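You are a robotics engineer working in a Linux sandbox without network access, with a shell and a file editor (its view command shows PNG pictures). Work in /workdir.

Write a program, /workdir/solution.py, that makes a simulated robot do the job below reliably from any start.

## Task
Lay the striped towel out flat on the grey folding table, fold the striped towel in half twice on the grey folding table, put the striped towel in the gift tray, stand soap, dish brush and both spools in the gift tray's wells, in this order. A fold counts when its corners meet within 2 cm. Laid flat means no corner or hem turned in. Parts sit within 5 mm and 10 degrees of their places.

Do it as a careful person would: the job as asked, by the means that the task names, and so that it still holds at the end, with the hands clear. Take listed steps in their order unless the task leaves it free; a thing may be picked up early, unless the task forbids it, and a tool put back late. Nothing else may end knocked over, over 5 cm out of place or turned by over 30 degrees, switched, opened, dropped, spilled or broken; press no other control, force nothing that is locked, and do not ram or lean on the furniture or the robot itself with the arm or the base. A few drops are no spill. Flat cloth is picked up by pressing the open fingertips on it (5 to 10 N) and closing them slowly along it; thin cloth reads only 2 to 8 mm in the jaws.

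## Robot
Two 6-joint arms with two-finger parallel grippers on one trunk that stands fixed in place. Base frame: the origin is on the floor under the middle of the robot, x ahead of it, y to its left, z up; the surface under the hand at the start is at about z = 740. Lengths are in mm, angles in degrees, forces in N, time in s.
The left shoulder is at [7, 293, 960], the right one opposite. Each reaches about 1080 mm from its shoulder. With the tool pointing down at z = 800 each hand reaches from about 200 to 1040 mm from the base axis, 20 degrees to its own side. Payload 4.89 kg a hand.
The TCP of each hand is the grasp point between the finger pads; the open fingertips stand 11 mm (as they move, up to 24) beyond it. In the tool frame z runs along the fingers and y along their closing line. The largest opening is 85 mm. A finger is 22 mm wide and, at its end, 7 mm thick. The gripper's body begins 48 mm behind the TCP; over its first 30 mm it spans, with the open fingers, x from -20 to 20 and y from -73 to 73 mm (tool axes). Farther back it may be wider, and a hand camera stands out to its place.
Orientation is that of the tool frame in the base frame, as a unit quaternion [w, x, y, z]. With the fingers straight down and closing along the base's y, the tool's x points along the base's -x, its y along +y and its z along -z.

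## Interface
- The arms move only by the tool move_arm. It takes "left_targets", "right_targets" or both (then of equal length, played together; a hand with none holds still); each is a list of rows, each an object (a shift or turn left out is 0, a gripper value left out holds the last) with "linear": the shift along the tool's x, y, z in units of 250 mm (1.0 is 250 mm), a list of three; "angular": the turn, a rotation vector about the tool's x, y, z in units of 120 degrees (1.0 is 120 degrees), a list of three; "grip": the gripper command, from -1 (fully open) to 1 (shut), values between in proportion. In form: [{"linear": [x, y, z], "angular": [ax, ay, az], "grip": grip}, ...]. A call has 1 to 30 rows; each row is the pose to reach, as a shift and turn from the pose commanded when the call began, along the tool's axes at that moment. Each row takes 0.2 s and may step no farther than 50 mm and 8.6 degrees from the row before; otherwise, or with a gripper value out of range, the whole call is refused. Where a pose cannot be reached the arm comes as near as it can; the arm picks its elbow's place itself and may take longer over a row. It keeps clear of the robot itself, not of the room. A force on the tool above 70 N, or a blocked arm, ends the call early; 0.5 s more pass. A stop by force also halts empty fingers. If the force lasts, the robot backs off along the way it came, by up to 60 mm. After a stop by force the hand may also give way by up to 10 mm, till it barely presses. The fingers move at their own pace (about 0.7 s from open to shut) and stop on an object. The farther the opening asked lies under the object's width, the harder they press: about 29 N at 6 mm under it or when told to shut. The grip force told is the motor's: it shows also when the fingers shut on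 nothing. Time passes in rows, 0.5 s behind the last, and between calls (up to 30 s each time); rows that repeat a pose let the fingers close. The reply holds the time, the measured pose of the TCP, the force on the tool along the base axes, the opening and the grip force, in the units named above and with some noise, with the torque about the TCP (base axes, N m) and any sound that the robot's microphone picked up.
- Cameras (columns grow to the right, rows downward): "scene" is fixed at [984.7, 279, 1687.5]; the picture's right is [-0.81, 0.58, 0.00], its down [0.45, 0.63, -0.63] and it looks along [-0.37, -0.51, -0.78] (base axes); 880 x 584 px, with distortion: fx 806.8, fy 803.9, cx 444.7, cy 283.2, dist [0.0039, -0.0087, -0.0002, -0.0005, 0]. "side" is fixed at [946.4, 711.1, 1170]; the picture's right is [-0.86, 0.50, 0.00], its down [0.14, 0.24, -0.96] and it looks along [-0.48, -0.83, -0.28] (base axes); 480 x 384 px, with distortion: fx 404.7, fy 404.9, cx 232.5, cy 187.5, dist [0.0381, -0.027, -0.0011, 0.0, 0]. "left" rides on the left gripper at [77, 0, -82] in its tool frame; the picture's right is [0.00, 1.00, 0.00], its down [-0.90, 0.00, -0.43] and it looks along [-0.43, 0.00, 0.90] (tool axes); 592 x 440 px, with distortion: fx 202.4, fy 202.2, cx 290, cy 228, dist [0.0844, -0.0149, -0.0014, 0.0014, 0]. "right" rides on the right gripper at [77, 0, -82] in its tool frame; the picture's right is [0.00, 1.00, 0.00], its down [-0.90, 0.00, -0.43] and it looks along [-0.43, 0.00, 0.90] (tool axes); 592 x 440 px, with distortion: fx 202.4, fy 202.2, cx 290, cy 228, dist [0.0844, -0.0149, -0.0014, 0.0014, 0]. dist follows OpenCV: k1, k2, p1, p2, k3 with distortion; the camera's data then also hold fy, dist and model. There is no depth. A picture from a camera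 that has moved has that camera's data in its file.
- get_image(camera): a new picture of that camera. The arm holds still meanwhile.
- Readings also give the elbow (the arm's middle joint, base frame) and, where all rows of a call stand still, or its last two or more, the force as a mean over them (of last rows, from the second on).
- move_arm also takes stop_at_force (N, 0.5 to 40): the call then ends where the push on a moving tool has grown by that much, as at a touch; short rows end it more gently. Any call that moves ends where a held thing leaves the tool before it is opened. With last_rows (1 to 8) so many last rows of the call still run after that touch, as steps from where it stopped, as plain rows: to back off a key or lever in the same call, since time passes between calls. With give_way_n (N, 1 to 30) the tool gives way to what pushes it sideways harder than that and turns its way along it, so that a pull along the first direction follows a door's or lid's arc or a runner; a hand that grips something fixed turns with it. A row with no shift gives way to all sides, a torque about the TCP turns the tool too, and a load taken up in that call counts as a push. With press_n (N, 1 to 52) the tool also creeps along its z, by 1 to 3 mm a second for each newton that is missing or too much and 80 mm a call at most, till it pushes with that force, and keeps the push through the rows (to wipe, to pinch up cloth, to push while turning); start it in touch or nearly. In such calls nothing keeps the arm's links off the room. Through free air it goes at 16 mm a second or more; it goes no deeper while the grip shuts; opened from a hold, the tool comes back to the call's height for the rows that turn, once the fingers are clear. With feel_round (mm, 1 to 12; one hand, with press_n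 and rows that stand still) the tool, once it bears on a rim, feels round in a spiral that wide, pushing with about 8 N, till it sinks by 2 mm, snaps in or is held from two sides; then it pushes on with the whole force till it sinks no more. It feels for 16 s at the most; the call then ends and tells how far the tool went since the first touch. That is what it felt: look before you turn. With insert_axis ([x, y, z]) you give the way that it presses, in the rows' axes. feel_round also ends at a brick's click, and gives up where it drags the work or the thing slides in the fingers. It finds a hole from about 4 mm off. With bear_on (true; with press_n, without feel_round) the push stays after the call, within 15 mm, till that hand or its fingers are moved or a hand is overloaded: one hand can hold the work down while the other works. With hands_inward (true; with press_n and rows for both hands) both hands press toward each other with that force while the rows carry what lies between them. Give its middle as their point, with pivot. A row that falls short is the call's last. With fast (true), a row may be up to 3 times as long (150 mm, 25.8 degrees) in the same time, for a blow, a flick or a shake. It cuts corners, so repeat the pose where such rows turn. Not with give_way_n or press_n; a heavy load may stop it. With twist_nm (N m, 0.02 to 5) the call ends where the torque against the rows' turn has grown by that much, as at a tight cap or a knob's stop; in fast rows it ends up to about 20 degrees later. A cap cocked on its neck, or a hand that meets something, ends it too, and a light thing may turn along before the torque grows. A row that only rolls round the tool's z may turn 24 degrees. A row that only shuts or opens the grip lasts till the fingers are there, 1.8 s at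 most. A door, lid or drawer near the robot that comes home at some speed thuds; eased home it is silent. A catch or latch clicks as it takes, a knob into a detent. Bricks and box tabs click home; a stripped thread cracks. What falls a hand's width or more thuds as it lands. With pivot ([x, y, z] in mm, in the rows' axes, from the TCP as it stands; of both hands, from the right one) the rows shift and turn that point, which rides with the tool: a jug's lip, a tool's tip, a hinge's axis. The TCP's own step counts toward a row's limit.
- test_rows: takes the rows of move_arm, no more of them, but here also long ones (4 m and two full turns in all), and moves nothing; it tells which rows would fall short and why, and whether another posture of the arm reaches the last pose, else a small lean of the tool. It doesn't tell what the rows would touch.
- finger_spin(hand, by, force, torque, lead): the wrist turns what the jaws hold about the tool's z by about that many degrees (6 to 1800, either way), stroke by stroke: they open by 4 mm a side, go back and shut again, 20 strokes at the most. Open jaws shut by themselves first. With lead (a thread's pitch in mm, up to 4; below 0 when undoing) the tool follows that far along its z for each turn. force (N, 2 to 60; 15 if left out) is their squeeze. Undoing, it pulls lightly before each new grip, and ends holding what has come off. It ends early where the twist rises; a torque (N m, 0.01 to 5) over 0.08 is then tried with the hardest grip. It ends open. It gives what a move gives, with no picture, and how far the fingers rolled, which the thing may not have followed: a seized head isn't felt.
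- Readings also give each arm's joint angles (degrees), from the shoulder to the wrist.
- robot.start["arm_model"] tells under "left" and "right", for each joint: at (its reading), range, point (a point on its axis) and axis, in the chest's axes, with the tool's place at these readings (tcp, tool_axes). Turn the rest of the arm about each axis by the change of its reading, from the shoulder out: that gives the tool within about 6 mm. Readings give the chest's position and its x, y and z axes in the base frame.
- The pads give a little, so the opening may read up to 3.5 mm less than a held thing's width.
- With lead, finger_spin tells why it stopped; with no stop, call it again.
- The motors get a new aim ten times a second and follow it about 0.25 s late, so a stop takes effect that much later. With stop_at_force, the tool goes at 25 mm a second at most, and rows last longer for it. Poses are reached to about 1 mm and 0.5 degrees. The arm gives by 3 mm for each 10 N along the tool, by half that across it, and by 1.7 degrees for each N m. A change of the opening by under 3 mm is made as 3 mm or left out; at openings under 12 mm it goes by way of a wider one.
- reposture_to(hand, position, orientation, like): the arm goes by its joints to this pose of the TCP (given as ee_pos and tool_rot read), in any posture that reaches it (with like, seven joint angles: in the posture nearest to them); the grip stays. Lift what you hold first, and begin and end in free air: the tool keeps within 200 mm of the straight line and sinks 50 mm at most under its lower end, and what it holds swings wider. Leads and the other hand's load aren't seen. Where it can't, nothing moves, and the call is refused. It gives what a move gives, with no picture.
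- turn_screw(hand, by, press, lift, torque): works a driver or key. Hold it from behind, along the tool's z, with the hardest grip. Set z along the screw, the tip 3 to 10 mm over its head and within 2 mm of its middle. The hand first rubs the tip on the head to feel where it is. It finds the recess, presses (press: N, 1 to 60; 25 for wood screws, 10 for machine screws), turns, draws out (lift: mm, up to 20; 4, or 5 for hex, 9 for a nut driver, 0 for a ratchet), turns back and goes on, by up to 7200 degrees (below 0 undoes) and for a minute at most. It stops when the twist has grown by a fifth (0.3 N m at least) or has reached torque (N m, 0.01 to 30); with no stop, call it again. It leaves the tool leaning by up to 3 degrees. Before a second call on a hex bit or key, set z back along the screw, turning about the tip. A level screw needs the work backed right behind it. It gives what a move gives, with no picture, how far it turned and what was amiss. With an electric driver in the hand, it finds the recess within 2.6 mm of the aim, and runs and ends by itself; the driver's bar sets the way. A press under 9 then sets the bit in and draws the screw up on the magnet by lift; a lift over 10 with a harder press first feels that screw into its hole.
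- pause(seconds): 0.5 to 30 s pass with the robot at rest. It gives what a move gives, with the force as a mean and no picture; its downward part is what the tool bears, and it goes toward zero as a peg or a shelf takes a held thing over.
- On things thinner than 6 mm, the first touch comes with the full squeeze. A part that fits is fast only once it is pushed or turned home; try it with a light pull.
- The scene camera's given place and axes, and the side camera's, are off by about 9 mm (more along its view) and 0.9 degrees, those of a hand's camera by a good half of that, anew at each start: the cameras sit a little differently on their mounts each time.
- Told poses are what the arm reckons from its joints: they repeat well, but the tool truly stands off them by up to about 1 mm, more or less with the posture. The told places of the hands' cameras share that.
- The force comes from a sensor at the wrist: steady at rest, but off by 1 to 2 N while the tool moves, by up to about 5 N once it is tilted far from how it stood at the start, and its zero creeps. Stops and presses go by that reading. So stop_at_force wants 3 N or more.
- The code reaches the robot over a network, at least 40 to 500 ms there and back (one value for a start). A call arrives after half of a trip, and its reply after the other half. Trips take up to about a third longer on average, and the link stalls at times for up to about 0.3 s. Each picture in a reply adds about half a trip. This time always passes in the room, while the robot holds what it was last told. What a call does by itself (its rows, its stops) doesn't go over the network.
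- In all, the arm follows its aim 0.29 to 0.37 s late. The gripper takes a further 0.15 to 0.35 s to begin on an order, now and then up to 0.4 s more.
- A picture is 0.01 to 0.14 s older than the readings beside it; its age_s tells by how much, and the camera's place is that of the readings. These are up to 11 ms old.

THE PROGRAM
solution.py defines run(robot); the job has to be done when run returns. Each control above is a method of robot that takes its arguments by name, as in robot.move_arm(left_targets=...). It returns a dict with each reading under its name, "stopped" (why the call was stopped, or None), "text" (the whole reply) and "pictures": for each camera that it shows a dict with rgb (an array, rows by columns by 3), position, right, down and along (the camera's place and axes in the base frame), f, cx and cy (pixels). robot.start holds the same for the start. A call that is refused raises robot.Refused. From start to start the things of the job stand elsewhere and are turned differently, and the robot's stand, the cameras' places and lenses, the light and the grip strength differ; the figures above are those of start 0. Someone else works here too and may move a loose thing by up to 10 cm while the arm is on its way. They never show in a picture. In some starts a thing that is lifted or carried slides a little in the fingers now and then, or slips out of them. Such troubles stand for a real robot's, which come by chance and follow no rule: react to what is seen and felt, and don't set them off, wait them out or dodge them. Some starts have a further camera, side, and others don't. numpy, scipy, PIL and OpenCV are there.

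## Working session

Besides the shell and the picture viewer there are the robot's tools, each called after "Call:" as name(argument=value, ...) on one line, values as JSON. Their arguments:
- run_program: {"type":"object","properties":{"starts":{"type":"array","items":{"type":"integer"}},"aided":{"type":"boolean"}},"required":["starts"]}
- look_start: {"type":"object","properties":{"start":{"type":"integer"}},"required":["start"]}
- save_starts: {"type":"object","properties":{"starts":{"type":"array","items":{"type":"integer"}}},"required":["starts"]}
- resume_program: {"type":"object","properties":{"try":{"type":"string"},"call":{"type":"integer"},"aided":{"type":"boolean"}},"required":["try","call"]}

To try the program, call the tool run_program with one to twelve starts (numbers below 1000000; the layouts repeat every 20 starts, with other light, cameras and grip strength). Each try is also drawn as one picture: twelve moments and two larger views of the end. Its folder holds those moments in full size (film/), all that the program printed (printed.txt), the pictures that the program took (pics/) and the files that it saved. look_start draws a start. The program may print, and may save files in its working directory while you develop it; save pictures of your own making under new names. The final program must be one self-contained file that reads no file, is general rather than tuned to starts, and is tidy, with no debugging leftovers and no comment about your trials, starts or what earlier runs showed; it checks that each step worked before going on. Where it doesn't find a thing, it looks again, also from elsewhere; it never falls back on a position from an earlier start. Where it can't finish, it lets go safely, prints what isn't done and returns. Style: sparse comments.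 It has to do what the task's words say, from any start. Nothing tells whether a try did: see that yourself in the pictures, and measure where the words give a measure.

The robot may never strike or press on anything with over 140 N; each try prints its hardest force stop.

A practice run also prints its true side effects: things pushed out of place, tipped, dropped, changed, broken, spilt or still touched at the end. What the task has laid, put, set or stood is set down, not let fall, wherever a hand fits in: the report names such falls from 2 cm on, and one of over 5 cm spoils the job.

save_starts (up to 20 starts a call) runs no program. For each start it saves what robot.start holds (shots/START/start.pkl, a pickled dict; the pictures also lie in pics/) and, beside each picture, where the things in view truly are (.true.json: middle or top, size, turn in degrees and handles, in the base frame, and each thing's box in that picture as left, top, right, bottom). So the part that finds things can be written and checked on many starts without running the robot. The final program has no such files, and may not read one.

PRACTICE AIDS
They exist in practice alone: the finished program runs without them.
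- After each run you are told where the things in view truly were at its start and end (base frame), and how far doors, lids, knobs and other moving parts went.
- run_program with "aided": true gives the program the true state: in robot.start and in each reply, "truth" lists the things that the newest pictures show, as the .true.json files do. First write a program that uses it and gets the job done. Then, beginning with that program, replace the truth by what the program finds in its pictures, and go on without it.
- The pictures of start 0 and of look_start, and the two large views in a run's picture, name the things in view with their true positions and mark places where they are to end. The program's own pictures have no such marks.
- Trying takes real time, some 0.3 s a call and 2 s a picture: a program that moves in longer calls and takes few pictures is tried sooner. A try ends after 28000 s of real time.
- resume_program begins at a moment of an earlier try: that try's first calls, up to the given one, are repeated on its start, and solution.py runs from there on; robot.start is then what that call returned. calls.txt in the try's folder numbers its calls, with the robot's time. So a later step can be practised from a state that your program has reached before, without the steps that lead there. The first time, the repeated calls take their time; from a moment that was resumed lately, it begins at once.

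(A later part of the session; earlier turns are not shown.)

```bash
cd /workdir; cat src/60_job.py
```

```text
class Job:
    def __init__(self, robot):
        self.rig = Rig(robot)

    def survey_room(self):
        """Finds the tray, calibrates both hand cameras on it, and finds the wall and the table's near edge."""
        rig = self.rig
        views = [View(rig.state["pictures"][h], h, rig.mounts) for h in HANDS if h in rig.state.get("pictures", {})]
        sights = [Tray.sight(v) for v in views]
        for hand, x, y in (("right", 520, -300), ("left", 560, 0), ("right", 700, -300), ("left", 560, 300)):
            if max((s[1] for s in sights), default=0) > 0.65:
                break
            rig.travel(**{hand: pose((x, y, 1060), opening=85)})
            views.append(rig.look(hand))
            sights.append(Tray.sight(views[-1]))
        self.tray, fit = max(sights, key=lambda s: s[1])
        if fit < 0.5:
            raise Trouble("the gift tray was not found")
        for attempt in range(3):
            middle = self.tray.world(vec(35, 0, Tray.PLATE))
            plans = [("right", 300, 0, (0, 0)), ("right", 230, 0, (-20, 10)), ("right", 250, 80, (0, 20)), ("right", 230, 140, (-15, 5)),
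                     ("left", 300, 0, (0, 25)), ("left", 270, 80, (-10, 35)), ("left", 250, -70, (-15, 20))]
            for hand, distance, yaw, lean in plans:
                views.append(rig.look_at(middle, [(hand, distance + k, yaw, np.add(lean, (-k / 5, k / 3))) for k in (0, 25, 50)]))
            rig.travel(left=pose(at_height(middle[:2] + (60, 370), 1020), opening=85), right=pose(at_height(middle[:2] - (60, 0), 1060), opening=85))
            views = [v for v in views if v] + [rig.look(h) for h in HANDS]
            tray, fit = self.tray.refine(views, rig.mounts)
            if fit > 0.7:
                self.tray = tray
                break
            self.tray, views = Tray.sight(views[-1])[0], []
            rig.mounts.update({h: np.zeros(6) for h in HANDS})
        else:
            raise Trouble("the cameras could not be checked against the tray")
        x, y = self.tray.place[:2]
        rig.wall = y - 128 - self.step_in(views, (x + 50, y - 140), -Y, 450, 150, 1)
        self.edge = x - 127 - self.step_in(views, (x - 135, y + 150), -X, 250, 250, -1)
        rig.back = self.edge + 690
        self.middle = vec(np.clip(560, self.edge + 200, self.edge + 330), y + 126 + LONG / 2 + 65)

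    def find_tray(self, views):
        """Follows the tray, which may have been pushed."""
        tray, fit = self.tray.refine(views, reaches=(8, 5, 3, 2.5))
        self.note("tray %s %.2f" % (tray.place - self.tray.place, fit))
        if fit < 0.45:
            tray, fit = max((Tray.sight(v)[0].refine(views) for v in views), key=lambda f: f[1])
        if fit > 0.45:
            self.tray = tray

    @staticmethod
    def step_in(views, origin, way, far, wide, sign):
        """How far from the origin, along the way, a straight line crosses at which the table turns brighter (sign 1) or darker."""
        points = at_height(origin, TABLE) + np.arange(0, far, 2)[:, None, None] * way + np.arange(-wide, wide, 4)[:, None] * np.cross(way, Z)
        rises = []
        for view in views:
            values, seen = view.sample(view.log.mean(2), points)
            rises.append(np.where(seen[6:] & seen[:-6], sign * (values[6:] - values[:-6]), np.nan))
        rises = np.ma.masked_invalid(np.hstack(rises))
        return 2 * np.argmax(np.ma.median(rises, axis=1).filled(0) * (rises.count(1) > 40)) + 6

    def off_table(self, points):
        return (points[..., 0] < self.edge - 10) | (points[..., 1] < self.tray.place[1] - 110)

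    def see_towel(self, near=None, hands=HANDS):
        """Looks with the given hands, and again from elsewhere until all of the towel shows."""
        rig, views = self.rig, []
        centre, cloth = self.middle if near is None else near, None
        for shift in ((0, 0), (0, 0), (-130, 0), (130, 0), (0, 200), (0, -200)):
            for k in (1, 0.9, 0.8, 0.6, 0.4):
                x, y = k * (centre + shift) + (1 - k) * vec(500, 0)
                goals = {h: pose((x + 35, y + SIDE[h] * 120 * (len(hands) - 1), 1010), opening=85) for h in hands}
                if rig.clearance(goals, skip=1) > 10:
                    rig.travel(**goals)
                    views += [rig.look(h) for h in hands]
                    break
            cloth = Cloth(views, self.middle - (0, 35), vec(380, 495), self.off_table)
            if cloth.whole or (len(hands) == 1 and cloth.area > 4000):
                break
            if cloth.area > 1000:
                centre = (cloth.points.min(0) + cloth.points.max(0)) / 2
        if cloth.area < 4000:
            raise Trouble("the striped towel was not found")
        cloth.views = views
        return cloth

    def pinch(self, grasps, force=8, thick=False):
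        """Presses the open fingertips on the cloth and closes them; grasps map hands to (pose, slide while closing)."""
        rig = self.rig
        rig.must({h: pose(at_height(p, TABLE + tip_reach(p[6]) + (16 if thick else 7)), p[3], p[4:6], p[6]) for h, (p, _) in grasps.items()}, pace=30)
        rig.move({h: moved(rig.aim[h]) for h in grasps}, hold=7 if thick else 3, press_n=force)
        rig.move(*({h: moved(rig.aim[h], at_height(np.multiply(t, slide), (tip_reach(w) - tip_reach(p[6])) / 2), w)
                    for h, (p, slide) in grasps.items() for w in [(1 - t) * p[6]]} for t in (0.25, 0.5, 0.75, 1, 1)), press_n=force)
        return all(rig.width(h) > 0.8 for h in grasps)

    def stroke(self, places, shifts, force=5):
        """Presses the shut fingertips on the cloth at two places and slides them by the shifts; a hand with none pins the cloth."""
        rig, options = self.rig, []
        for order, turned in product(((0, 1), (1, 0)), product((0, 60, -60), repeat=2)):
            start = {h: pose(at_height(places[i], TABLE + tip_reach(0) + 7), yaw, opening=0) for h, i, yaw in zip(HANDS, order, turned)}
            end = {h: moved(start[h], at_height(shifts[i], 0)) for h, i in zip(HANDS, order)}
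            options.append((min(rig.clearance(start, end, skip=1, enough=0), 25) - sum(map(abs, turned)) / 30, order, start))
            if options[-1][0] > 20:
                break
        room, order, start = max(options, key=lambda o: o[0])
        if room < 0 or min(self.tray.distance(np.add(places, shifts))) < 20:
            return False
        rig.travel(TABLE + 70, **{h: moved(p, 30 * Z, 0) for h, p in start.items()})
        rig.must(start, pace=30)
        sliding = {h: at_height(shifts[i], 0) for h, i in zip(HANDS, order) if length(shifts[i])}
        for h in set(HANDS) - set(sliding):
            rig.move({h: moved(rig.aim[h])}, hold=5, press_n=16, bear_on=True)
        rig.move({h: moved(rig.aim[h]) for h in sliding}, hold=3, press_n=force)
        rig.move({h: moved(rig.aim[h], shift) for h, shift in sliding.items()}, pace=8, hold=1, press_n=force)
        rig.move({h: moved(rig.aim[h], 45 * Z) for h in HANDS}, pace=25)
        return True

    def let_go(self, hands=HANDS):
        rig = self.rig
        rig.grip(**{h: max(50, rig.aim[h][6]) for h in hands})
        rig.move({h: moved(rig.aim[h], Z * max(0, TABLE + 130 - rig.aim[h][2])) for h in hands})

    def grasp_poses(self, xy, yaws, opening):
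        if max(self.tray.distance(xy) - 8, self.tray.depth_in_bay(xy)) < opening / 2 + 14 or xy[0] < self.edge + 25:
            return []
        return [pose(at_height(xy, TABLE + 40), yaw, opening=opening) for yaw in sorted(yaws, key=abs) if abs(yaw) < 215]

    def hang_out(self, places, skip=0, opening=44, force=9):
        """Hangs the towel from one of the places (point, closing line) and draws it out, so that its farthest corner trails."""
        rig = self.rig
        for k in range(0, 90, 15):
            x, start = max(520, self.edge + 135) - k, max(self.tray.place[1] + 165, -90) + k
            top = pose((x, start, 1250))
            if rig.clearance({"left": moved(top, 12 * Z), "right": rig.HOME["right"]}, skip=1) > 5:
                break
        options = []
        for xy, way in places:
            for grasp in self.grasp_poses(xy, bearing(way) + vec(-270, -90, 90, 270), opening) if xy is not None else ():
                if rig.clearance({"left": grasp, "right": rig.HOME["right"]}, {"left": top}, skip=1, enough=5) > 5:
                    options.append(grasp)
                    break
        if not options:
            raise Trouble("no part of the towel can be reached")
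        grasp = options[skip % len(options)]
        rig.travel(left=moved(grasp, 60 * Z, opening), right=rig.HOME["right"])
        if not self.pinch({"left": (grasp, (0, 0))}, force, thick=True):
            return False
        rise = moved(rig.aim["left"], 140 * Z)
        if rig.move({"left": rise}, {"left": top}, pace=40, hold=4) or rig.width("left") < 0.8:
            return False
        path = [{"left": pose((x, start + ahead, z))} for ahead, z in ((15, 1215), (150, 1150), (530, TABLE + 105))]
        return not rig.move(*path, pace=36) and rig.width("left") > 0.8

    def take_trailing_tip(self):
        rig = self.rig
        held = rig.at("left")[:2]
        cloth, beyond = self.see_towel(held - (0, 350), ["right"]), held + (0, 150)
        tip = cloth.points[np.linalg.norm(cloth.points - beyond, axis=1).argmax()]
        corners = [c for c in cloth.corners() if c.score > 0.84 and length(c.xy - beyond) > length(tip - beyond) - 40]
        self.note("trailing", cloth, corners)
        xy, way = cloth.spot(corners[0].xy if corners else tip, 44, unit(held - tip))
        for grasp in self.grasp_poses(xy, [wrap(bearing(way) - 90)], 44) if xy is not None else ():
            if rig.clearance({"right": moved(grasp, 90 * Z, 44)}, {"right": grasp}, enough=5) > 5:
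                rig.must({"right": moved(grasp, 90 * Z, 44)})
                return self.pinch({"right": (grasp, 22 * way)}, thick=True)

    def take_pair(self, cloth, ends):
        """Pinches a hem at both ends; gives the side, along x, on which the towel will hang from the hands."""
        rig, options = self.rig, []
        places = [(c.at(37, 10), c.along) if c.score else cloth.spot(c.at(25, 8), 40, c.along) for c in ends]
        if any(xy is None for xy, _ in places):
            return 0
        for order in ((0, 1), (1, 0)):
            choices = []
            for h, i in zip(HANDS, order):
                xy, way = places[i]
                yaw = wrap(bearing(way) + 90 * SIDE[h])
                choices.append(self.grasp_poses(xy, [yaw, yaw - 360 * np.sign(yaw)], 40))
            for pair in product(*choices):
                grasps = dict(zip(HANDS, pair))
                span = length(pair[0][:2] - pair[1][:2]) - 45
                room = rig.clearance(grasps, {h: moved(p, 100 * Z) for h, p in grasps.items()}, self.holding(span, self.middle, 1040), skip=1, enough=5)
                if room > 5:
                    options.append((abs(pair[0][3]) + abs(pair[1][3]) - 3 * min(room, 30), order, grasps))
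        if not options:
            return 0
        _, order, grasps = min(options, key=lambda o: o[0])
        rig.travel(**{h: moved(p, 60 * Z, 40) for h, p in grasps.items()})
        if not self.pinch({h: (grasps[h], 20 * places[i][1]) for h, i in zip(HANDS, order)}, thick=not ends[1].score):
            return 0
        yaw = grasps[HANDS[order.index(0)]][3]
        return np.sign(ends[0].inward @ heading(yaw))

    @staticmethod
    def holding(span, xy, z, lean=0):
        return {h: pose((xy[0], xy[1] + SIDE[h] * span / 2, z), 0, (lean, 0)) for h in HANDS}

    def stretch_and_lay(self, side, across=False, over=False):
        """Draws the towel taut between the hands and drags it down so that it trails to the given side; gives the span."""
        rig = self.rig
        span = length(rig.at("left")[:2] - rig.at("right")[:2]) - 5
        x, y = self.middle + (0, 30 * across)
        if rig.move({h: moved(rig.aim[h], Z * max(0, TABLE + 125 - rig.aim[h][2])) for h in HANDS}, self.holding(span, (x, y), 1045), pace=36):
            return 0
        if "force" not in str(rig.move(self.holding(480, (x, y), 1045), pace=5, stop_at_force=3.5)) or min(map(rig.width, HANDS)) < 0.8:
            return 0
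        span = rig.at("left")[1] - rig.at("right")[1] - 4
        self.note("span %.0f" % span)
        y = max(y, self.tray.place[1] + 126 + span / 2 + 95)
        end = x - side * (WIDE / 2 - 20)
        for run, lean in ((390, 0), (390, -12), (390, -24), (340, -24), (280, -24)):
            path = [self.holding(span, (max(end + side * run * k, 270), y), z, lean * k)
                    for k, z in ((1, 1015), (0.62, 955), (0.08, TABLE + 72), (0, TABLE + 62))]
            if rig.clearance(*path, enough=0) > 0:
                break
        if rig.move(path[0], pace=30, hold=2) or rig.move(*path[1:], pace=30):
            return 0
        if over:
            rig.move(self.holding(span - 20, (end - side * 25, y), TABLE + 40), pace=12)
            return span
        # The last bit goes back and inward, which sweeps the hanging corners out from under the hem.
        if rig.move(self.holding(span - 50, (end + side * 12, y), TABLE + 29), pace=12):
            return 0
        rig.move({h: moved(rig.aim[h]) for h in HANDS}, hold=4, press_n=6)
        spread = ((0, 8, 12), (0, 16, 24), (0, 24, 36), (0, 30, 46), (8, 37, 46), (15, 44, 46), (22, 50, 46), (27, 53, 46))
        rig.move(*({h: moved(rig.aim[h], vec(-side * back, SIDE[h] * out, tip_reach(w) - tip_reach(0)), w) for h in HANDS}
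                   for back, out, w in spread), press_n=6)
        return span

    def flatten(self):
        """Hangs the towel by a hem and lays it down again until it lies flat; gives its corners."""
        rig, hung, stalls, best, last, narrow = self.rig, 0, 0, 0, None, 0
        for attempt in range(40):
            cloth, under = self.see_towel(), False
            ring = cloth.sheet()
            self.note("flatten %d %.2f" % (attempt, cloth.area / LONG / WIDE), cloth, cloth.corners())
            if ring is not None:
                ring, under = self.smooth(ring, 4 + attempt / 6)
                if ring is not None:
                    return ring
                cloth = self.see_towel()
            corners, under = cloth.corners(), under or narrow > 1
            stalls, best = (0, cloth.area) if cloth.area > 1.04 * best else (stalls + 1, best)
            good = [c for c in corners if c.score > 0.85]
            pairs = [(a.score + b.score + length(a.xy - b.xy) / LONG + 0.2 * (a.whole + b.whole), (a, b))
                     for a, b in combinations(good, 2) if a.hem == b.hem and 190 < length(a.xy - b.xy) < LONG + 20]
            for corner in good:
                end, run = cloth.hem_end(corner)
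                if run > 290:
                    pairs.append((corner.score + 0.7 + run / LONG, (corner, end)))
            side = 0
            for _, ends in sorted(pairs, key=lambda p: 0.05 * (p[1][0].hem == last) - p[0]) if stalls < 2 + 4 * (best > 0.85 * LONG * WIDE) else ():
                side = self.take_pair(cloth, ends)
                if side or rig.aim["left"][6] == 0:
                    self.note("pair %s %s side %d under %d" % (ends[0].xy, ends[1].xy, side, under))
                    last = ends[0].hem
                    break
            if side:
                # Cloth that is tucked under the towel comes free when the towel is turned over.
                span = self.stretch_and_lay(-side if under else side, over=under)
                narrow = narrow + 1 if span < 275 and best > 0.7 * LONG * WIDE and not under else 0
            elif rig.aim["left"][6] > 0:
                places = [(c.at(32, 15), c.along) for c in corners if c.score > 0.86]
                places += [cloth.spot(tip, 44) for tip in (*cloth.tips(), cloth.points.mean(0))]
                if self.hang_out(places, hung // 2) and self.take_trailing_tip():
                    self.stretch_and_lay(1, across=True)
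                hung, stalls, best, last, narrow = hung + 1, 0, 0, None, 0
            self.put_down()
        raise Trouble("the towel could not be laid flat")

    def unfold(self, pack):
        """Opens a folded towel: a small, light pinch at its open corner takes the top layer alone."""
        for force in (3, 5, 8):
            hung = self.hang_out([(pack.at(*pack.high - (36, 28)), pack.along)], 0, 30, force)
            self.note("unfold %d w%.1f" % (force, self.rig.width("left")))
            if hung and self.take_trailing_tip():
                self.stretch_and_lay(1, across=True)
            self.put_down()
            if hung:
                return

    def close_ups(self, places, level=TABLE + 2):
        """The cloth round each of the places as seen from close above; None where no hand gets there."""
        rig, found = self.rig, [None] * len(places)
        for pair in np.argsort([p[0] for p in places]).reshape(-1, 2):
            hands = dict(zip(HANDS, sorted(pair, key=lambda i: -places[i][1])))
            goals = {h: rig.view_pose(h, at_height(places[i], level), 165) for h, i in hands.items()}
            if rig.clearance(goals, skip=1) > 15:
                rig.travel(TABLE + 60, **goals)
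                views = {i: rig.look(h) for h, i in hands.items()}
            else:
                views = {i: rig.look_at(at_height(places[i], level), [(k, 165, 0, (lean, 0)) for lean in (0, -20, 20) for k in (h, HANDS[h == "left"])])
                         for h, i in hands.items()}
            for i, view in views.items():
                found[i] = view and Cloth([view], places[i], 100, step=1, level=level)
        return found

    def smooth(self, sheet, slack):
        """Strokes the open towel flat and square; gives its corners or None, and whether a corner is caught under it."""
        full, ring = np.linalg.norm(sheet[:, None] - sheet, axis=2), sheet
        cuts, shortfalls = np.full(4, np.inf), np.full((4, 4), np.inf)
        for _ in range(10):
            cloths = self.close_ups(ring)
            seen = [cloth and next((c for c in cloth.corners() if c.score > 0.8 and length(c.xy - p) < 45 and c.inward @ (sheet.mean(0) - p) > 60), None)
                    for cloth, p in zip(cloths, sheet)]
            whole = [i for i, c in enumerate(seen) if c and c.whole]
            if None in cloths or not whole:
                break
            sheet = sheet + np.median([seen[i].xy - sheet[i] for i in whole], axis=0)
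            ring = np.array([c.xy if i in whole else p for i, (c, p) in enumerate(zip(seen, sheet))])
            short = full - np.linalg.norm(ring[:, None] - ring, axis=2)
            self.note("smooth %s whole %s" % (short[np.triu_indices(4, 1)].round(), whole))
            inner = ring + 12 * np.array([unit(sheet.mean(0) - p) for p in ring])
            if len(whole) < 4:
                gaps = {i: min(cloths[i].points - ring[i], key=length, default=vec(99, 0)) for i in set(range(4)) - set(whole)}
                i, cut = max(gaps.items(), key=lambda g: length(g[1]))
                self.note("flap %d %s" % (i, cut))
                if length(cut) > min(36, 0.75 * cuts[i] - 1):
                    return None, cuts[i] < np.inf
                cuts[i] = length(cut)
                way = unit(cut + (inner[i] - ring[i]) / 2)
                flap = (2 * length(cut) + 8) * way
                done = self.stroke([ring[i] + flap, ring[i] + 240 * unit(way + unit(inner[i] - ring[i]))], [-flap - 4 * way, vec(0, 0)], 4)
            elif short.max() > slack:
                pair = np.unravel_index(short.argmax(), short.shape)
                if short.max() > 0.8 * shortfalls[pair]:
                    return None, short.max() > 12
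                shortfalls[pair] = short.max()
                apart = (short.max() / 2 + 6) * unit(ring[pair[0]] - ring[pair[1]])
                done = self.stroke(inner[list(pair)], [apart, -apart])
            else:
                pack = Pack(self.see_towel())
                widths = [np.ptp(pack.extent(1, u)) - WIDE for u in np.linspace(pack.low[0] + 25, pack.high[0] - 25, 9)]
                lengths = [np.ptp(pack.extent(0, v, 32)) - LONG for v in np.linspace(pack.low[1] + 45, pack.high[1] - 45, 4)]
                self.note("edges %s %s" % (np.round(widths), np.round(lengths)))
                return ring if min(widths) > -10 and min(lengths) > -16 else None, False
            if not done:
                break
        return None, False

    def see_pack(self, near, level, keep_out=None):
        """The folded towel from straight above; it is sought if it does not lie near the place."""
        for attempt in range(3):
            view = self.rig.look_at(at_height(near, level), [(h, 290, 0, (lean, 0)) for lean in (0, -20) for h in HANDS[::-1]])
            cloth = view and Cloth([view], near, 220, keep_out or self.off_table, 1, level)
            pack = Pack(cloth) if cloth and cloth.area > 4000 else None
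            if keep_out or (pack and length(pack.middle - near) < 25):
                break
            points = (cloth if pack else self.see_towel()).points
            near = (points.min(0) + points.max(0)) / 2
        return pack

    @staticmethod
    def lay_path(hold, end, toward, hang, drag, lean, floor=TABLE):
        """Poses that lift a towel which hangs by `hang`, drag it down along `toward` and end at `end`."""
        middle, across = np.mean([p[:2] for p in hold.values()], axis=0), vec(-toward[1], toward[0])
        spin = wrap(4 * (bearing(toward) - next(iter(hold.values()))[3])) / 4
        path = [{h: pose(at_height(p, floor + hang + 60), p[3]) for h, p in hold.items()}]
        for back, height, tilt in ((hang + drag + 35, hang + 55, 0), (hang + drag - 55, hang + 10, 0.2), (30, 52, 0.9), (0, 35, 1)):
            path.append({h: pose(at_height(end - back * toward + (turn(Z, spin)[:2, :2] @ (p[:2] - middle) @ across) * across, floor + height),
                                 p[3] + spin, tilt * lean * toward) for h, p in hold.items()})
        return path

    def fold(self, places, line, toward, centre, half, opening, force):
        """Pinches the middle line, lifts the towel so that its halves hang together, and lays it over."""
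        rig, options, hang = self.rig, [], half - opening / 2 + 5
        for hands, shift, *turns in product(permutations(HANDS), (0, 40), (0, -180, 180), (0, -180, 180)):
            hold = {h: pose(at_height(p, TABLE + 40), wrap(2 * bearing(line)) / 2 + t, opening=opening) for h, p, t in zip(hands, places, turns)}
            path = self.lay_path(hold, centre + (half / 2 - 7 - shift) * toward, toward, hang, 55, 40)
            path.append({h: moved(p, -45 * axes_of(p)[:, 2]) for h, p in path[-1].items()})
            room = rig.clearance(hold, *path, skip=1, enough=3)
            options.append((min(room, 30) - (shift + sum(abs(p[3]) for p in hold.values())) / 20 if room > 3 else -np.inf, hold, path))
        room, hold, path = max(options, key=lambda o: o[0])
        if room > -np.inf and min(self.tray.distance(places)) > opening / 2 + 15:
            rig.travel(**{h: moved(p, 50 * Z, opening) for h, p in hold.items()})
            if self.pinch({h: (p, (0, 0)) for h, p in hold.items()}, force, opening > 50):
                self.note("pinched")
                if not rig.move(*path[:2], pace=25, hold=3) and min(map(rig.width, HANDS)) > 0.8 and not rig.move(*path[2:-1], pace=22):
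                    self.note("laid")
                    rig.grip(left=24, right=24)
                    rig.move(path[-1], pace=15)
        self.put_down()
        return np.mean([p[:2] for p in path[-2].values()], axis=0) - (half / 2 - 7) * toward

    def fold_long(self, ring):
        a, b = ring[:2].mean(0) + (0, self.shift), ring[2:].mean(0) + (0, self.shift)
        line = unit(b - a)
        return self.fold([a + 15 * line, b - 15 * line], line, -Y[:2], self.middle, LONG / 2, 38, 8)

    def fold_across(self, pack):
        places = [pack.at(u, pack.extent(1, u).mean() + bias) for u, bias in zip(pack.high[0] - vec(22, 170), self.bias)]
        return self.fold(places, pack.along, -X[:2], vec(max(self.middle[0], 600), self.middle[1]), WIDE / 2 + 7, *self.second)

    def stow(self, pack, grip=63):
        """Takes the packet by its last crease, with one finger of each hand on it and one beside it, and lays it in the bay."""
        rig, opening, inward, toward = self.rig, grip + 10, pack.across, -self.tray.turn[:2, 0]
        crease = pack.hem((pack.low[0] + pack.high[0]) / 2, 112)[0] - 124
        hold = {h: pose(at_height(pack.at(u, crease + grip - opening / 2), TABLE + 40), bearing(inward) - 90 * SIDE[h], opening=opening)
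                for h, u in (("left", pack.high[0] - 22), ("right", pack.low[0] + 24))}
        held = {h: moved(p, at_height(opening / 2 * inward, 0)) for h, p in hold.items()}
        for drag, lean in product((45, 25, 5), (0, 12, 24, 36)):
            path = self.lay_path(held, self.tray.bay() + (74 - grip) * toward, toward, 139 - grip, drag, 0, Tray.FLOOR)
            path = [{h: moved(p, rise * Z) + pose(0 * Z, 0, k * lean * toward, 0) for h, p in path[i].items()}
                    for i, rise, k in ((0, 30, 0), (1, 30, 1), (1, 14, 1), (2, 10, 0.8), (3, 0, 0.1), (4, 0, 0))]
            if rig.clearance(hold, *path, skip=1, enough=0) > 0 and rig.clearance({"left": moved(path[1]["left"], 15 * X)}, skip=1) > -np.inf:
                break
        else:
            return
        self.note("stow drag %d lean %d" % (drag, lean))
        rig.travel(**{h: moved(p, 50 * Z, opening) for h, p in hold.items()})
        if self.pinch({h: (p, opening / 2 * inward) for h, p in hold.items()}, thick=True):
            self.note("stow pinched")
            if not (rig.move(path[0], pace=25, hold=3) or rig.move(*path[1:3], pace=30, hold=3) or rig.move(*path[3:], pace=22)):
                rig.move({h: moved(rig.aim[h]) for h in HANDS}, hold=5, press_n=6)
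                self.note("stow down")
                rig.move(*({h: moved(rig.aim[h], at_height(w / 2 * toward, tip_reach(w) - tip_reach(0)), w) for h in HANDS}
                           for w in np.linspace(16, grip - 4, 4)), press_n=6)
                rig.move({h: moved(rig.aim[h], 90 * Z) for h in HANDS})
        self.put_down()

    def put_down(self):
        """Lowers whatever cloth the hands still hold, opens them and lifts them clear."""
        rig = self.rig
        holding = [h for h in HANDS if rig.aim[h][6] < 12 and rig.width(h) > 0.8 and rig.aim[h][2] > TABLE + 70]
        if holding:
            rig.move({h: moved(rig.aim[h], (TABLE + 70 - rig.aim[h][2]) * Z) for h in holding}, pace=35)
        self.let_go()

    def see_bay(self):
        return self.see_pack(self.tray.bay(), TABLE + 15, lambda points: self.tray.depth_in_bay(points) < -25)

    def note(self, *a, **k):
        pass
```

```bash
cd /workdir; cat src/30_camera.py src/40_tray.py src/55_parts.py src/70_wells.py
```

```text
class View:
    """A hand camera's picture, with the pose corrected by the estimated error of its mount."""

    def __init__(self, picture, hand, mounts, opening=85.0):
        self.picture, self.hand, self.mounts = picture, hand, mounts
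        self.rgb = np.asarray(picture["rgb"])
        self.K = np.array([[picture["f"], 0, picture["cx"]], [0, picture["fy"], picture["cy"]], [0, 0, 1]], float)
        self.dist = np.array(picture["dist"], float)
        self.log = np.log(self.rgb.astype(np.float32) + 8)
        self.free = np.zeros(self.rgb.shape[:2], np.uint8)
        self.free[2:-2, 2:-2] = 1
        inner, outer = 0.9 * opening - 22, 0.9 * opening + 62
        for s in (-1, 1):
            outline = [(inner, 0), (outer - 18, 0), (outer + 25, 55), (330, 130), (330, 230), (0, 230), (0, 95), (inner + 15, 95)]
            cv2.fillPoly(self.free, [np.int32([(picture["cx"] + s * u, picture["cy"] + 8 + v) for u, v in outline])], 0)

    @cached_property
    def chroma(self):
        """Red and blue against green, measured from the grey of the table."""
        values = self.log[..., ::2] - self.log[..., 1:2]
        some = values[self.free > 0][::23]
        grey = np.median(some[some[:, 0] - some[:, 1] < np.percentile(some[:, 0] - some[:, 1], 15) + 0.22], axis=0)
        return values - grey

    def pose(self, error=None):
        error = self.mounts[self.hand] if error is None else error
        axes = np.array([self.picture[k] for k in ("right", "down", "along")], float).T
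        return np.array(self.picture["position"], float) + axes @ error[:3], axes @ Rotation.from_rotvec(np.radians(error[3:])).as_matrix()

    def project(self, points, error=None):
        position, axes = self.pose(error)
        d = (np.asarray(points, float) - position) @ axes
        x, y = (d[..., i] / np.maximum(d[..., 2], 1e-3) for i in (0, 1))
        k1, k2, p1, p2, k3 = self.dist
        r2 = np.minimum(x * x + y * y, 4.5)
        s = 1 + r2 * (k1 + r2 * (k2 + r2 * k3))
        u, v = x * s + 2 * p1 * x * y + p2 * (r2 + 2 * x * x), y * s + p1 * (r2 + 2 * y * y) + 2 * p2 * x * y
        return np.stack([self.K[0, 2] + self.K[0, 0] * u, self.K[1, 2] + self.K[1, 1] * v], -1)

    def sample(self, image, points):
        uv = np.clip(self.project(points), -9, 9999).astype(np.float32)
        values = cv2.remap(image, uv[..., 0], uv[..., 1], cv2.INTER_LINEAR)
        return values, cv2.remap(self.free, uv[..., 0], uv[..., 1], cv2.INTER_NEAREST) > 0


class Grid:
    """A level raster over the table: rows run along x, columns along y."""

    def __init__(self, centre, half, step):
        self.step = step
        self.origin = np.asarray(centre[:2], float) - half
        self.shape = tuple((2 * np.broadcast_to(half, 2) / step).astype(int) + 1)

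    def xy(self, cells):
        return self.origin + self.step * np.asarray(cells, float)

    def cell(self, xy):
        return (np.asarray(xy, float)[..., :2] - self.origin) / self.step

    def points(self, z):
        xy = self.xy(np.moveaxis(np.indices(self.shape), 0, -1))
        return np.dstack([xy, np.full(self.shape, z)])


def find_edges(view, image, points, normals, reach):
    """Pixels near the given points where the image rises most steeply along the normals."""
    uv = view.project(points)
    way = view.project(points + normals) - uv
    offsets = np.linspace(-reach, reach, 33)
    offsets = np.r_[2 * offsets[0] - offsets[1], offsets, 2 * offsets[-1] - offsets[-2]]
    values, seen = view.sample(image, points[:, None] + offsets[:, None] * normals[:, None])
    slope = (values[:, 2:] - values[:, :-2]) / (offsets[2] - offsets[0])
    slope = ndimage.gaussian_filter1d(slope, 1.5, axis=1, mode="nearest")
    best = (slope * np.exp(-0.5 * (offsets[1:-1] / reach) ** 2)).argmax(1).clip(1, 31)
    before, peak, after = (slope[np.arange(len(best)), best + i] for i in (-1, 0, 1))
    shift = offsets[best + 1] + (offsets[1] - offsets[0]) * np.clip((before - after) / np.minimum(before - 2 * peak + after, -1e-9) / 2, -1, 1)
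    along = view.project(points + np.cross(normals, Z)) - uv
    across = along[:, ::-1] * (1, -1) / (np.linalg.norm(along, axis=1)[:, None] + 1e-9)
    steep = peak / (np.abs((way * across).sum(1)) + 1e-9)
    valid = seen.all(1) & (best > 1) & (best < 31)
    return view.project(points + shift[:, None] * normals), across, np.where(valid, steep, 0), seen.all(1)


class Tray:
    """The gift tray; in its own frame the wells lie along the +x side, the largest at +y."""

    PLATE, RIM, FLOOR = TABLE + 19, TABLE + 23, TABLE + 5
    BAY = vec(-33.7, 0), vec(86, 119)
    WELLS = [(vec(89, y), r) for y, r in ((85.6, 28), (15.7, 23.5), (-44.2, 17.5), (-96, 17.5))]

    def __init__(self, x, y, yaw):
        self.place, self.turn = vec(x, y, yaw), turn(Z, yaw)

    def world(self, points):
        return np.asarray(points, float) @ self.turn.T + at_height(self.place, 0)

    def local(self, points):
        return (np.asarray(points, float)[..., :2] - self.place[:2]) @ self.turn[:2, :2]

    def distance(self, points):
        return np.linalg.norm(np.maximum(np.abs(self.local(points)) - 126, 0), axis=-1)

    def depth_in_bay(self, points):
        return (self.BAY[1] - np.abs(self.local(points) - self.BAY[0])).min(-1)

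    def bay(self):
        return self.world(at_height(self.BAY[0], 0))[:2]

    def well(self, index):
        return self.world(at_height(self.WELLS[index][0], self.PLATE))

    @classmethod
    def edges(cls):
        """Points on the upper edges of the wells and the bay, and the ways to their brighter side."""
        ring = np.array([at_height(heading(a), 0) for a in range(0, 360, 12)])
        points, normals = [at_height(c, cls.PLATE) + r * ring for c, r in cls.WELLS], [ring] * 4
        middle, half = (at_height(v, 0) for v in cls.BAY)
        for normal, z in ((X, cls.PLATE), (-X, cls.RIM), (Y, cls.RIM), (-Y, cls.RIM)):
            points.append(middle + z * Z + half * (normal + np.linspace(-0.88, 0.88, 22)[:, None] * np.cross(normal, Z)))
            normals.append(np.tile(normal, (22, 1)))
        return np.vstack(points), np.vstack(normals)

    def refine(self, views, mounts=None, reaches=(16, 10, 6, 3, 2.5)):
        """The tray fitted to the views, and the share of its edges found; given `mounts`, these are fitted too."""
        points, normals = self.edges()
        images = [cv2.GaussianBlur(v.log.mean(2), (0, 0), 0.7) for v in views]
        x = np.concatenate([self.place] + [mounts[h] for h in HANDS if mounts])
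        prior = 0.3 / np.tile([4, 4, 6, 0.5, 0.5, 0.5], 2)[:len(x) - 3]

        def misses(x):
            errors, world = dict(zip(HANDS, x[3:].reshape(-1, 6))), Tray(*x[:3]).world(points)
            return np.concatenate([x[3:] * prior] + [
                ((v.project(world, errors.get(v.hand)) - uv) * across).sum(1) * np.minimum(steep / 0.08, 1) * (steep > 0.02)
                for v, (uv, across, steep, _) in zip(views, found)])

        for reach in reaches:
            tray = Tray(*x[:3])
            found = [find_edges(v, image, tray.world(points), normals @ tray.turn.T, reach) for v, image in zip(views, images)]
            x = least_squares(misses, x, loss="cauchy", f_scale=reach / 8, max_nfev=15, x_scale=([5, 5, 1] + [5, 5, 5, 1, 1, 1] * 2)[:len(x)]).x
            if mounts:
                mounts.update(zip(HANDS, x[3:].reshape(2, 6)))
        hits = (np.abs(misses(x)[len(prior):]) < 1) & (np.concatenate([f[2] for f in found]) > 0.02)
        return Tray(*x[:3]), hits.sum() / max(sum(f[3].sum() for f in found), 90)

    @classmethod
    def sight(cls, view):
        """Finds the tray in one view as a wooden square with the right edges."""
        grid = Grid(view.pose()[0] * (0, 1, 0) + 650 * X, vec(480, 620), 6)
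        colour, seen = view.sample(view.log, grid.points(cls.PLATE))
        wood, seen = np.clip(colour[..., 0] - colour[..., 2], 0, 0.8) * seen, seen.astype(np.float32)
        cells, best = np.moveaxis(np.indices((71, 71)) - 35, 0, -1) * grid.step, (-1, None, 0)
        for yaw in range(-45, 45, 5):
            size = np.abs(cells @ turn(Z, yaw)[:2, :2]).max(2)
            kernels = [np.float32(k / k.sum()) for k in (size < 122, (size > 130) & (size < 150))]
            (inner, shown), (outer, round_shown) = ([cv2.filter2D(m, -1, k, borderType=cv2.BORDER_CONSTANT) for m in (wood, seen)] for k in kernels)
            score = (inner / np.maximum(shown, 0.6) - outer / np.maximum(round_shown, 0.01)) * (round_shown > 0.4)
            if score.max() > best[0]:
                best = score.max(), grid.xy(np.unravel_index(score.argmax(), score.shape)), yaw
        return max((cls(*best[1], best[2] + k).refine([view]) for k in (0, 90, 180, -90)), key=lambda fit: fit[1])


class Kind:
    """A round part, as convex pieces (layer, rings of height and radius) from the foot up, and the colours of its two layers."""

    def __init__(self, name, radius, height, grip, colours, pieces):
        self.name, self.radius, self.height, self.grip, self.colours, self.pieces = name, radius, height, grip, np.array(colours), pieces

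    def above(self, level):
        pieces = [(layer, [(max(z, level), r) for z, r in rings]) for layer, rings in self.pieces if rings[-1][0] > level]
        return Kind(self.name, self.radius, self.height, self.grip, self.colours, pieces)


SOAP = Kind("soap", 26.5, 34, 17, [(-0.23, -0.31), (-0.02, -0.08)],
            [(0, [(0, 25), (3, 26.5), (30, 26.5), (34, 23.5)]), (1, [(34, 23)]), (0, [(34.1, 8.5)])])
BRUSH = Kind("dish brush", 22, 63, 18, [(0.28, -0.27), (0.1, -0.28)],
             [(1, [(0, 21.5), (19, 20)]), (0, [(19, 21), (23, 22), (31, 22), (37, 13)]), (0, [(37, 12.5), (46, 12.5)]),
              (0, [(45, 12.5), (50, 17), (57, 17), (63, 8)])])
SPOOL = Kind("spool", 16, 50, 24, [(-0.48, 0.29), (0.16, -0.25)],
             [(1, [(0, 16), (3, 16)]), (0, [(3, 15.2), (47, 15.2)]), (1, [(47, 16), (50, 16)])])
KINDS = SOAP, BRUSH, SPOOL, SPOOL


class Part:
    RING = np.array([heading(a) for a in range(0, 360, 15)])

    def __init__(self, kind, middle, axis=Z):
        self.kind, self.middle, self.axis, self.score = kind, np.asarray(middle, float), unit(axis), 0.0
        self.foot = self.middle - kind.height / 2 * self.axis
        self.upright = self.axis[2] > 0.7

    def spheres(self):
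        r, side = min(self.kind.radius, 12), self.RING[::3] @ self.frame()
        return np.array([(*(self.foot + z * self.axis + (self.kind.radius - r) * d), r)
                         for z in np.linspace(r - 2, self.kind.height - r + 2, 4) for d in side])

    def frame(self):
        first = unit(np.cross(self.axis, X if self.upright else Z))
        return np.array([first, np.cross(self.axis, first)])

    def outlines(self, view):
        """The pieces' layers and points in the picture, the farthest first."""
        side = self.RING @ self.frame()
        pieces = self.kind.pieces[::1 if (view.pose()[0] - self.middle) @ self.axis > 0 else -1]
        return [(layer, view.project(np.vstack([self.foot + z * self.axis + r * side for z, r in rings]))) for layer, rings in pieces]

    def draw(self, view, low, size, blur):
        """How much of each pixel of a patch the two layers cover."""
        image = np.zeros((3 * size[1], 3 * size[0], 2), np.uint8)
        for layer, uv in self.outlines(view):
            cv2.fillConvexPoly(image, cv2.convexHull(np.int32(16 * (3 * (uv - low) + 1))), (255 * (1 - layer), 255 * layer), shift=4)
        return cv2.GaussianBlur(np.float32(cv2.resize(image, size, interpolation=cv2.INTER_AREA)) / 255, (0, 0), blur)

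    def compare(self, view, blur):
        """A function that gives the colour errors of a part near this one, and the score of this one; None if it hardly shows."""
        uv = np.vstack([uv for _, uv in self.outlines(view)])
        if np.abs(uv).max() > 2000:
            return None
        margin = 4 + 2 * blur + np.ptp(uv, axis=0).min() / 12
        low, high = np.int32(np.maximum(uv.min(0) - margin, 0)), np.int32(np.minimum(uv.max(0) + margin, view.free.shape[::-1]))
        if min(high - low) < 12 or max(high - low) > 330:
            return None
        size, window = tuple((high - low).tolist()), np.s_[low[1]:high[1], low[0]:high[0]]
        body = self.draw(view, low, size, 0.5).sum(2) > 0.5
        if (body * view.free[window]).sum() < 0.75 * max(body.sum(), 0.6 * cv2.contourArea(cv2.convexHull(np.float32(uv))), 60):
            return None
        used = (cv2.dilate(np.uint8(body), disc(margin)) * view.free[window]) > 0
        seen = cv2.GaussianBlur(view.chroma[window], (0, 0), blur * 0.7)[used]

        def explain(part):
            cover = np.c_[part.draw(view, low, size, np.hypot(0.7 * blur, 1))[used], np.ones(len(seen))]
            colours = np.linalg.solve(cover.T @ cover + np.diag([3, 3, 0]), cover.T @ seen)
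            return seen - cover @ colours, colours[:2] + colours[2], cover[:, :2].sum(0) / body.sum()

        errors, colours, shares = explain(self)
        weight = 1 / np.sqrt(1 + (errors ** 2).sum(1, keepdims=True) / (4 * (errors ** 2).sum(1).mean()))
        off = np.linalg.norm(colours - self.kind.colours, axis=1) - 0.3 * np.linalg.norm(self.kind.colours, axis=1)
        score = 1 - errors.var(0).sum() / seen.var(0).sum() - 5 * np.maximum(off, 0) @ shares
        return (lambda part: (weight * explain(part)[0]).ravel() / np.sqrt(len(seen) * seen.var(0).sum()) * len(seen) ** 0.25), score

    def fit(self, views, ways=(X, Y), blurs=(4, 4, 3, 2, 1.2, 1)):
        """The part shifted along the ways, and turned if it lies, so that it matches the views."""
        def changed(part, x):
            return Part(self.kind, part.middle + x[:len(ways)] @ ways, turn(Z, 2 * x[len(ways):].sum()) @ part.axis)

        part, steps = self, 0.6 * np.eye(len(ways) + (not self.upright))
        for blur in blurs:
            tests = [t for v in views for t in [part.compare(v, blur)] if t]
            if not tests:
                return part
            errors = [np.concatenate([t[0](changed(part, x)) for t in tests]) for x in (0 * steps[0], *steps, *-steps)]
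            J = (np.array(errors[1:len(steps) + 1]) - errors[len(steps) + 1:]).T / 1.2
            part = changed(part, np.clip(-1.2 * np.linalg.solve(J.T @ J + 1e-5 * np.eye(len(steps)), J.T @ errors[0]), -7, 7))
        scores = [t[1] for v in views for t in [part.compare(v, 1.5)] if t]
        part.score = np.mean(sorted(scores)[(len(scores) - 1) // 2:]) if scores else 0
        return part


def hints(kind, views, grid):
    """Places where a patch of about the kind's size stands out in one of its colours, the clearest first."""
    found = []
    for colour, height, out in ((kind.colours[0], 0.6, 0.9 - 0.5 * (kind is BRUSH)), (kind.colours[int(kind is SPOOL)], 1, 0)):
        best, points = np.zeros(grid.shape, np.float32), grid.points(TABLE + height * kind.height)
        for view in views:
            toward = (view.pose()[0] - points) * (1, 1, 0)
            values, seen = view.sample(view.chroma, points + out * kind.radius * toward / np.maximum(np.linalg.norm(toward, axis=2, keepdims=True), 60))
            likeness = np.float32(np.clip(1 - np.linalg.norm(values - colour, axis=2) / length(colour), 0, 1) * seen)
            inner, outer = (cv2.GaussianBlur(likeness, (0, 0), k * kind.radius / grid.step) for k in (0.6, 1.5))
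            best = np.maximum(best, inner - outer)
        found += [(best[i, j], grid.xy((i, j))) for i, j in np.argwhere((best == cv2.dilate(best, disc(20 / grid.step))) & (best > 0.07))]
    return [xy for _, xy in sorted(found, key=lambda f: -f[0])]


def find_parts(kind, count, views, tray, known):
    """Up to `count` parts of a kind that stand or lie outside the wells."""
    grid, found = Grid(tray.place[:2] + (110, -90), vec(400, 290), 3), []
    for axes in ([Z], [at_height(heading(a), 0) for a in range(0, 360, 30)]):
        for xy in hints(kind, views, grid)[:14] if len(found) < count else ():
            if all(length(xy - p.middle[:2]) > p.kind.radius + 8 for p in found + known) and len(found) < count:
                on_tray = tray.distance(xy) == 0
                guesses = [Part(kind, at_height(xy, TABLE + 15 * on_tray + (kind.height / 2 if a[2] else kind.radius)), a).fit(views, blurs=()) for a in axes]
                part = max(guesses, key=lambda p: p.score)
                part = part.fit(views, (X, Y, Z)[:2 + on_tray]) if part.score > -0.1 else part
                if part.score > 0.68 and all(length(part.middle - p.middle) > 28 for p in found + known):
                    found.append(part)
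    return found
def grip_pose(kind, foot, yaw, lean, opening=np.nan):
    """The hand's pose on a part that stands at `foot`; the wrist leans toward its camera, so the pads stay upright."""
    hand = pose(foot + (kind.grip + 8 + 0.16 * abs(lean)) * Z, yaw, lean * heading(yaw + 180), opening)
    return moved(hand, (8 - tip_reach(2 * kind.radius)) * axes_of(hand)[:, 2], opening)


class Wells:
    """Stands the parts in the tray's wells with the right hand."""

    def __init__(self, job):
        self.job, self.rig = job, job.rig
        self.tried, self.felt, self.seated = [False] * 4, [0] * 4, [None] * 4

    def survey(self, count):
        """Checks the wells and gives the loose parts; each count looks from other places."""
        rig, job, views = self.rig, self.job, []
        places = [(330, -200), (190, -20), (50, -190), (-130, -60)] if count % 2 else [(-110, -180), (30, -30), (170, -190), (310, -50)]
        for xy in sorted(places, reverse=bool(rig.at("right")[0] > job.tray.place[0] + 50)):
            options = [("right", 330 - 40 * (count % 2), -25 * (count % 3), lean) for lean in ((0, 0), (0, 12), (-15, 12), (-28, 20))]
            views.append(rig.look_at(job.tray.world(at_height(xy, TABLE)), options))
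        views = [v for v in views if v]
        job.find_tray(views)
        for i, kind in enumerate(KINDS):
            part = self.in_well(i)
            shows = self.felt[i] and Part(kind.above(Tray.PLATE - Tray.FLOOR), part.middle).fit(views, (X, Y, Z), (2, 1.5, 1)).score > 0.17
            self.seated[i] = part if shows or self.felt[i] > 1 else None
        loose = []
        for kind in dict.fromkeys(KINDS):
            missing = sum(k is kind and not p for k, p in zip(KINDS, self.seated))
            loose += find_parts(kind, missing, views, job.tray, [p for p in self.seated if p] + loose)
        return loose

    def in_well(self, index):
        return Part(KINDS[index], at_height(self.job.tray.well(index), Tray.FLOOR + KINDS[index].height / 2))

    def obstacles(self, others):
        """Spheres round the other parts, and round the tray with the towel in it."""
        xy = np.mgrid[-112:113:16, -112:113:16].reshape(2, -1).T
        top = np.where((np.abs(xy - Tray.BAY[0]) < Tray.BAY[1] - 12).all(1), TABLE + 36, Tray.RIM - 3 * (xy[:, 0] > 50))
        return np.vstack([p.spheres() for p in others] or [np.zeros((1, 4))]), np.c_[self.job.tray.world(np.c_[xy, top - 13]), np.full(len(xy), 13)]

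    def grasps(self, part):
        """Ways to take a part, the best first: the pose on it, and the yaw and lean that the hand has with the part upright."""
        kind, wide = part.kind, 2 * part.kind.radius + 16
        if part.upright:
            ways = sorted(product(range(-180, 91, 30), (0, 10, 20, 30, 40, -15, -30)), key=lambda w: abs(w[0] + 90) / 6 + abs(w[1]) + 15 * (w[1] < 0))
            return [(grip_pose(kind, part.foot, yaw, lean, wide), yaw, lean) for yaw, lean in ways]
        ways = []
        for lean, end, spin in product((40, 50, 30), (1, -1)[:1 + (kind is SPOOL)], (0, -360, 360)):
            yaw = bearing(end * part.axis) + spin
            hand = pose(part.middle + end * (kind.grip + 8 + 0.16 * lean - kind.height / 2) * part.axis, yaw, (90 - lean) * heading(yaw))
            if abs(yaw + 45) < 200:
                ways.append((moved(hand, (8 - tip_reach(2 * kind.radius)) * axes_of(hand)[:, 2], wide), yaw, lean))
        return ways

    def route(self, part, well, yaw, lean, before, parts, tray):
        """The poses from over the part's place to over the well, as low as there is room."""
        rig, kind, frame = self.rig, part.kind, self.job.tray
        ends = [end for end in (-90, -60, -120, -30, -150, 0, 90)
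                if rig.clearance({"right": grip_pose(kind, at_height(well, Tray.FLOOR), end, lean, 2 * kind.radius + 10)}, things=parts, skip=1) > 10]
        beside, corner = vec(185, frame.local(well)[1]), vec(170, -175)
        for height, vias, end in product((34, 48, 82), ([], [beside], [corner, beside], [(-170, -170), corner, beside]), ends[:2]):
            feet = [at_height(p, max(TABLE + height, part.foot[2] + 8)) for p in (part.middle, *(frame.world((*v, 0)) for v in vias), well)]
            passed = np.vstack([np.linspace(a, b, 2 + int(length(b - a) / 15)) for a, b in zip(feet, feet[1:])])
            body = Part(kind, kind.height / 2 * Z).spheres()
            if gap((body + np.pad(passed, ((0, 0), (0, 1)))[:, None]).reshape(-1, 4), np.vstack([parts, tray])) > 3:
                poses = [grip_pose(kind, foot, a, lean) for foot, a in zip(feet, np.linspace(yaw, end, len(feet)))]
                if rig.clearance(*before, *({"right": p} for p in poses), things=parts, skip=1, enough=6) > 6:
                    return poses

    def plan(self, part, well, others):
        """The poses over the part and on it, the way to the well and the hand's lean."""
        parts, tray = self.obstacles(others)
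        things = np.vstack([parts, tray]) if self.job.tray.distance(part.middle) else parts
        for need in (12, 5):
            for grasp, yaw, lean in self.grasps(part):
                above = moved(grasp, -75 * axes_of(grasp)[:, 2], grasp[6])
                if self.rig.clearance({"right": grasp}, {"right": above}, things=things, skip=1, enough=need) > need:
                    rise = [] if part.upright else [moved(grasp, 45 * Z)]
                    poses = self.route(part, well, yaw, lean, [{"right": p} for p in (grasp, *rise)], parts, tray)
                    if poses:
                        return above, grasp, rise + poses, lean

    def holds(self, kind):
        return abs(self.rig.width("right") - 2 * kind.radius + 2) < 4

    def carry(self, part, index, others, unseen=False):
        """Takes a part to its well, or back if it does not go in; says whether it went down to the well's floor."""
        rig, job, kind = self.rig, self.job, part.kind
        for _ in range(3):
            plan = self.plan(part, job.tray.well(index), others)
            if not plan:
                return False
            above, grasp, route, lean = plan
            rig.travel(TABLE + 115, right=above)
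            seen = part if unseen else part.fit([rig.look("right")])
            job.note("close %s %.2f y%d l%d" % (seen.middle - part.middle, seen.score, grasp[3], lean), part=seen)
            if seen.score < 0.6 and not unseen:
                return False
            shift, part = seen.middle - part.middle, seen
            if length(shift) < 5:
                break
        above, grasp, route[0] = (moved(p, shift, p[6]) for p in (above, grasp, route[0]))
        rig.must({"right": above}, {"right": moved(above, (grasp - above)[:3] * 0.15)})
        if rig.move({"right": grasp}, pace=10, stop_at_force=6):
            rig.move({"right": above})
            return False
        rig.grip(right=2 * kind.radius - 12)
        job.note("gripped %.1f" % rig.width("right"), part=part)
        done = self.holds(kind) and not rig.move({"right": route[0]}, pace=12) and self.deliver(kind, index, route, lean)
        self.release(kind)
        return done

    def deliver(self, kind, index, route, lean):
        rig, job = self.rig, self.job
        if rig.move(*({"right": p} for p in route[1:]), pace=20, hold=1) or not self.holds(kind):
            return False
        tray, fit = job.tray.refine([rig.look("right")], reaches=(6, 4, 2.5, 2))
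        job.note("hover %s %.2f" % (tray.place - job.tray.place, fit), kind=kind, foot=rig.at("right") - grip_pose(kind, 0 * Z, route[-1][3], lean)[:3])
        if fit > 0.35 and length(tray.place - job.tray.place) < 8:
            job.tray = tray
        seat = grip_pose(kind, at_height(job.tray.well(index), Tray.FLOOR), route[-1][3], lean)
        self.tried[index] = True
        rig.must({"right": moved(seat, (route[-1][2] - seat[2]) * Z)}, hold=1)
        rig.move({"right": moved(seat, -3 * Z)}, pace=3, stop_at_force=4)
        job.note("down %s" % (rig.at("right") - seat[:3]))
        if rig.at("right")[2] > seat[2] + 4:
            rig.move({"right": moved(rig.aim["right"])}, hold=2, press_n=8, feel_round=5, insert_axis=(-rig.axes("right")[2]).tolist())
            job.note("felt %s %s" % (rig.at("right") - seat[:3], rig.state["text"].split("chest axes")[1][60:400]))
        if rig.at("right")[2] > seat[2] + 4 and self.holds(kind):
            rig.move(*({"right": p} for p in route[::-1] if np.allclose(length(p[4:6]), abs(lean))), pace=15)
            return False
        return self.holds(kind)

    def release(self, kind):
        """Lowers a part that is still held until it stands, then opens and lifts the hand."""
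        rig = self.rig
        if self.holds(kind) and rig.force("right")[2] < 2:
            rig.move({"right": moved(rig.aim["right"], (TABLE + 28 - rig.aim["right"][2]) * Z)}, pace=4, stop_at_force=4)
        rig.grip(right=2 * kind.radius + 10)
        rig.move({"right": moved(rig.aim["right"], 25 * Z)}, {"right": moved(rig.aim["right"], 80 * Z)}, pace=15)

    def fill(self):
        stalls = 0
        for count in range(24):
            loose = self.survey(count)
            self.job.note("survey %s %s" % ([bool(p) for p in self.seated], [(p.kind.name, p.middle.round().tolist(), round(float(p.score), 2)) for p in loose]))
            if all(self.seated):
                return
            index = next(i for i in (0, 1, 3, 2) if not self.seated[i])
            parts = sorted((p for p in loose if p.kind is KINDS[index]), key=lambda p: -p.middle[0])
            # A part that shows nowhere else may be stuck in its well.
            unseen = not parts and self.tried[index] and stalls % 2 == 1
            part = self.in_well(index) if unseen else parts[stalls % len(parts)] if parts else None
            done = bool(part) and self.carry(part, index, [p for p in self.seated + loose if p and p is not part], unseen)
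            self.felt[index] += done and (unseen or not self.felt[index])
            stalls = 0 if done else stalls + 1
        raise Trouble("not all parts could be stood in their wells")
```

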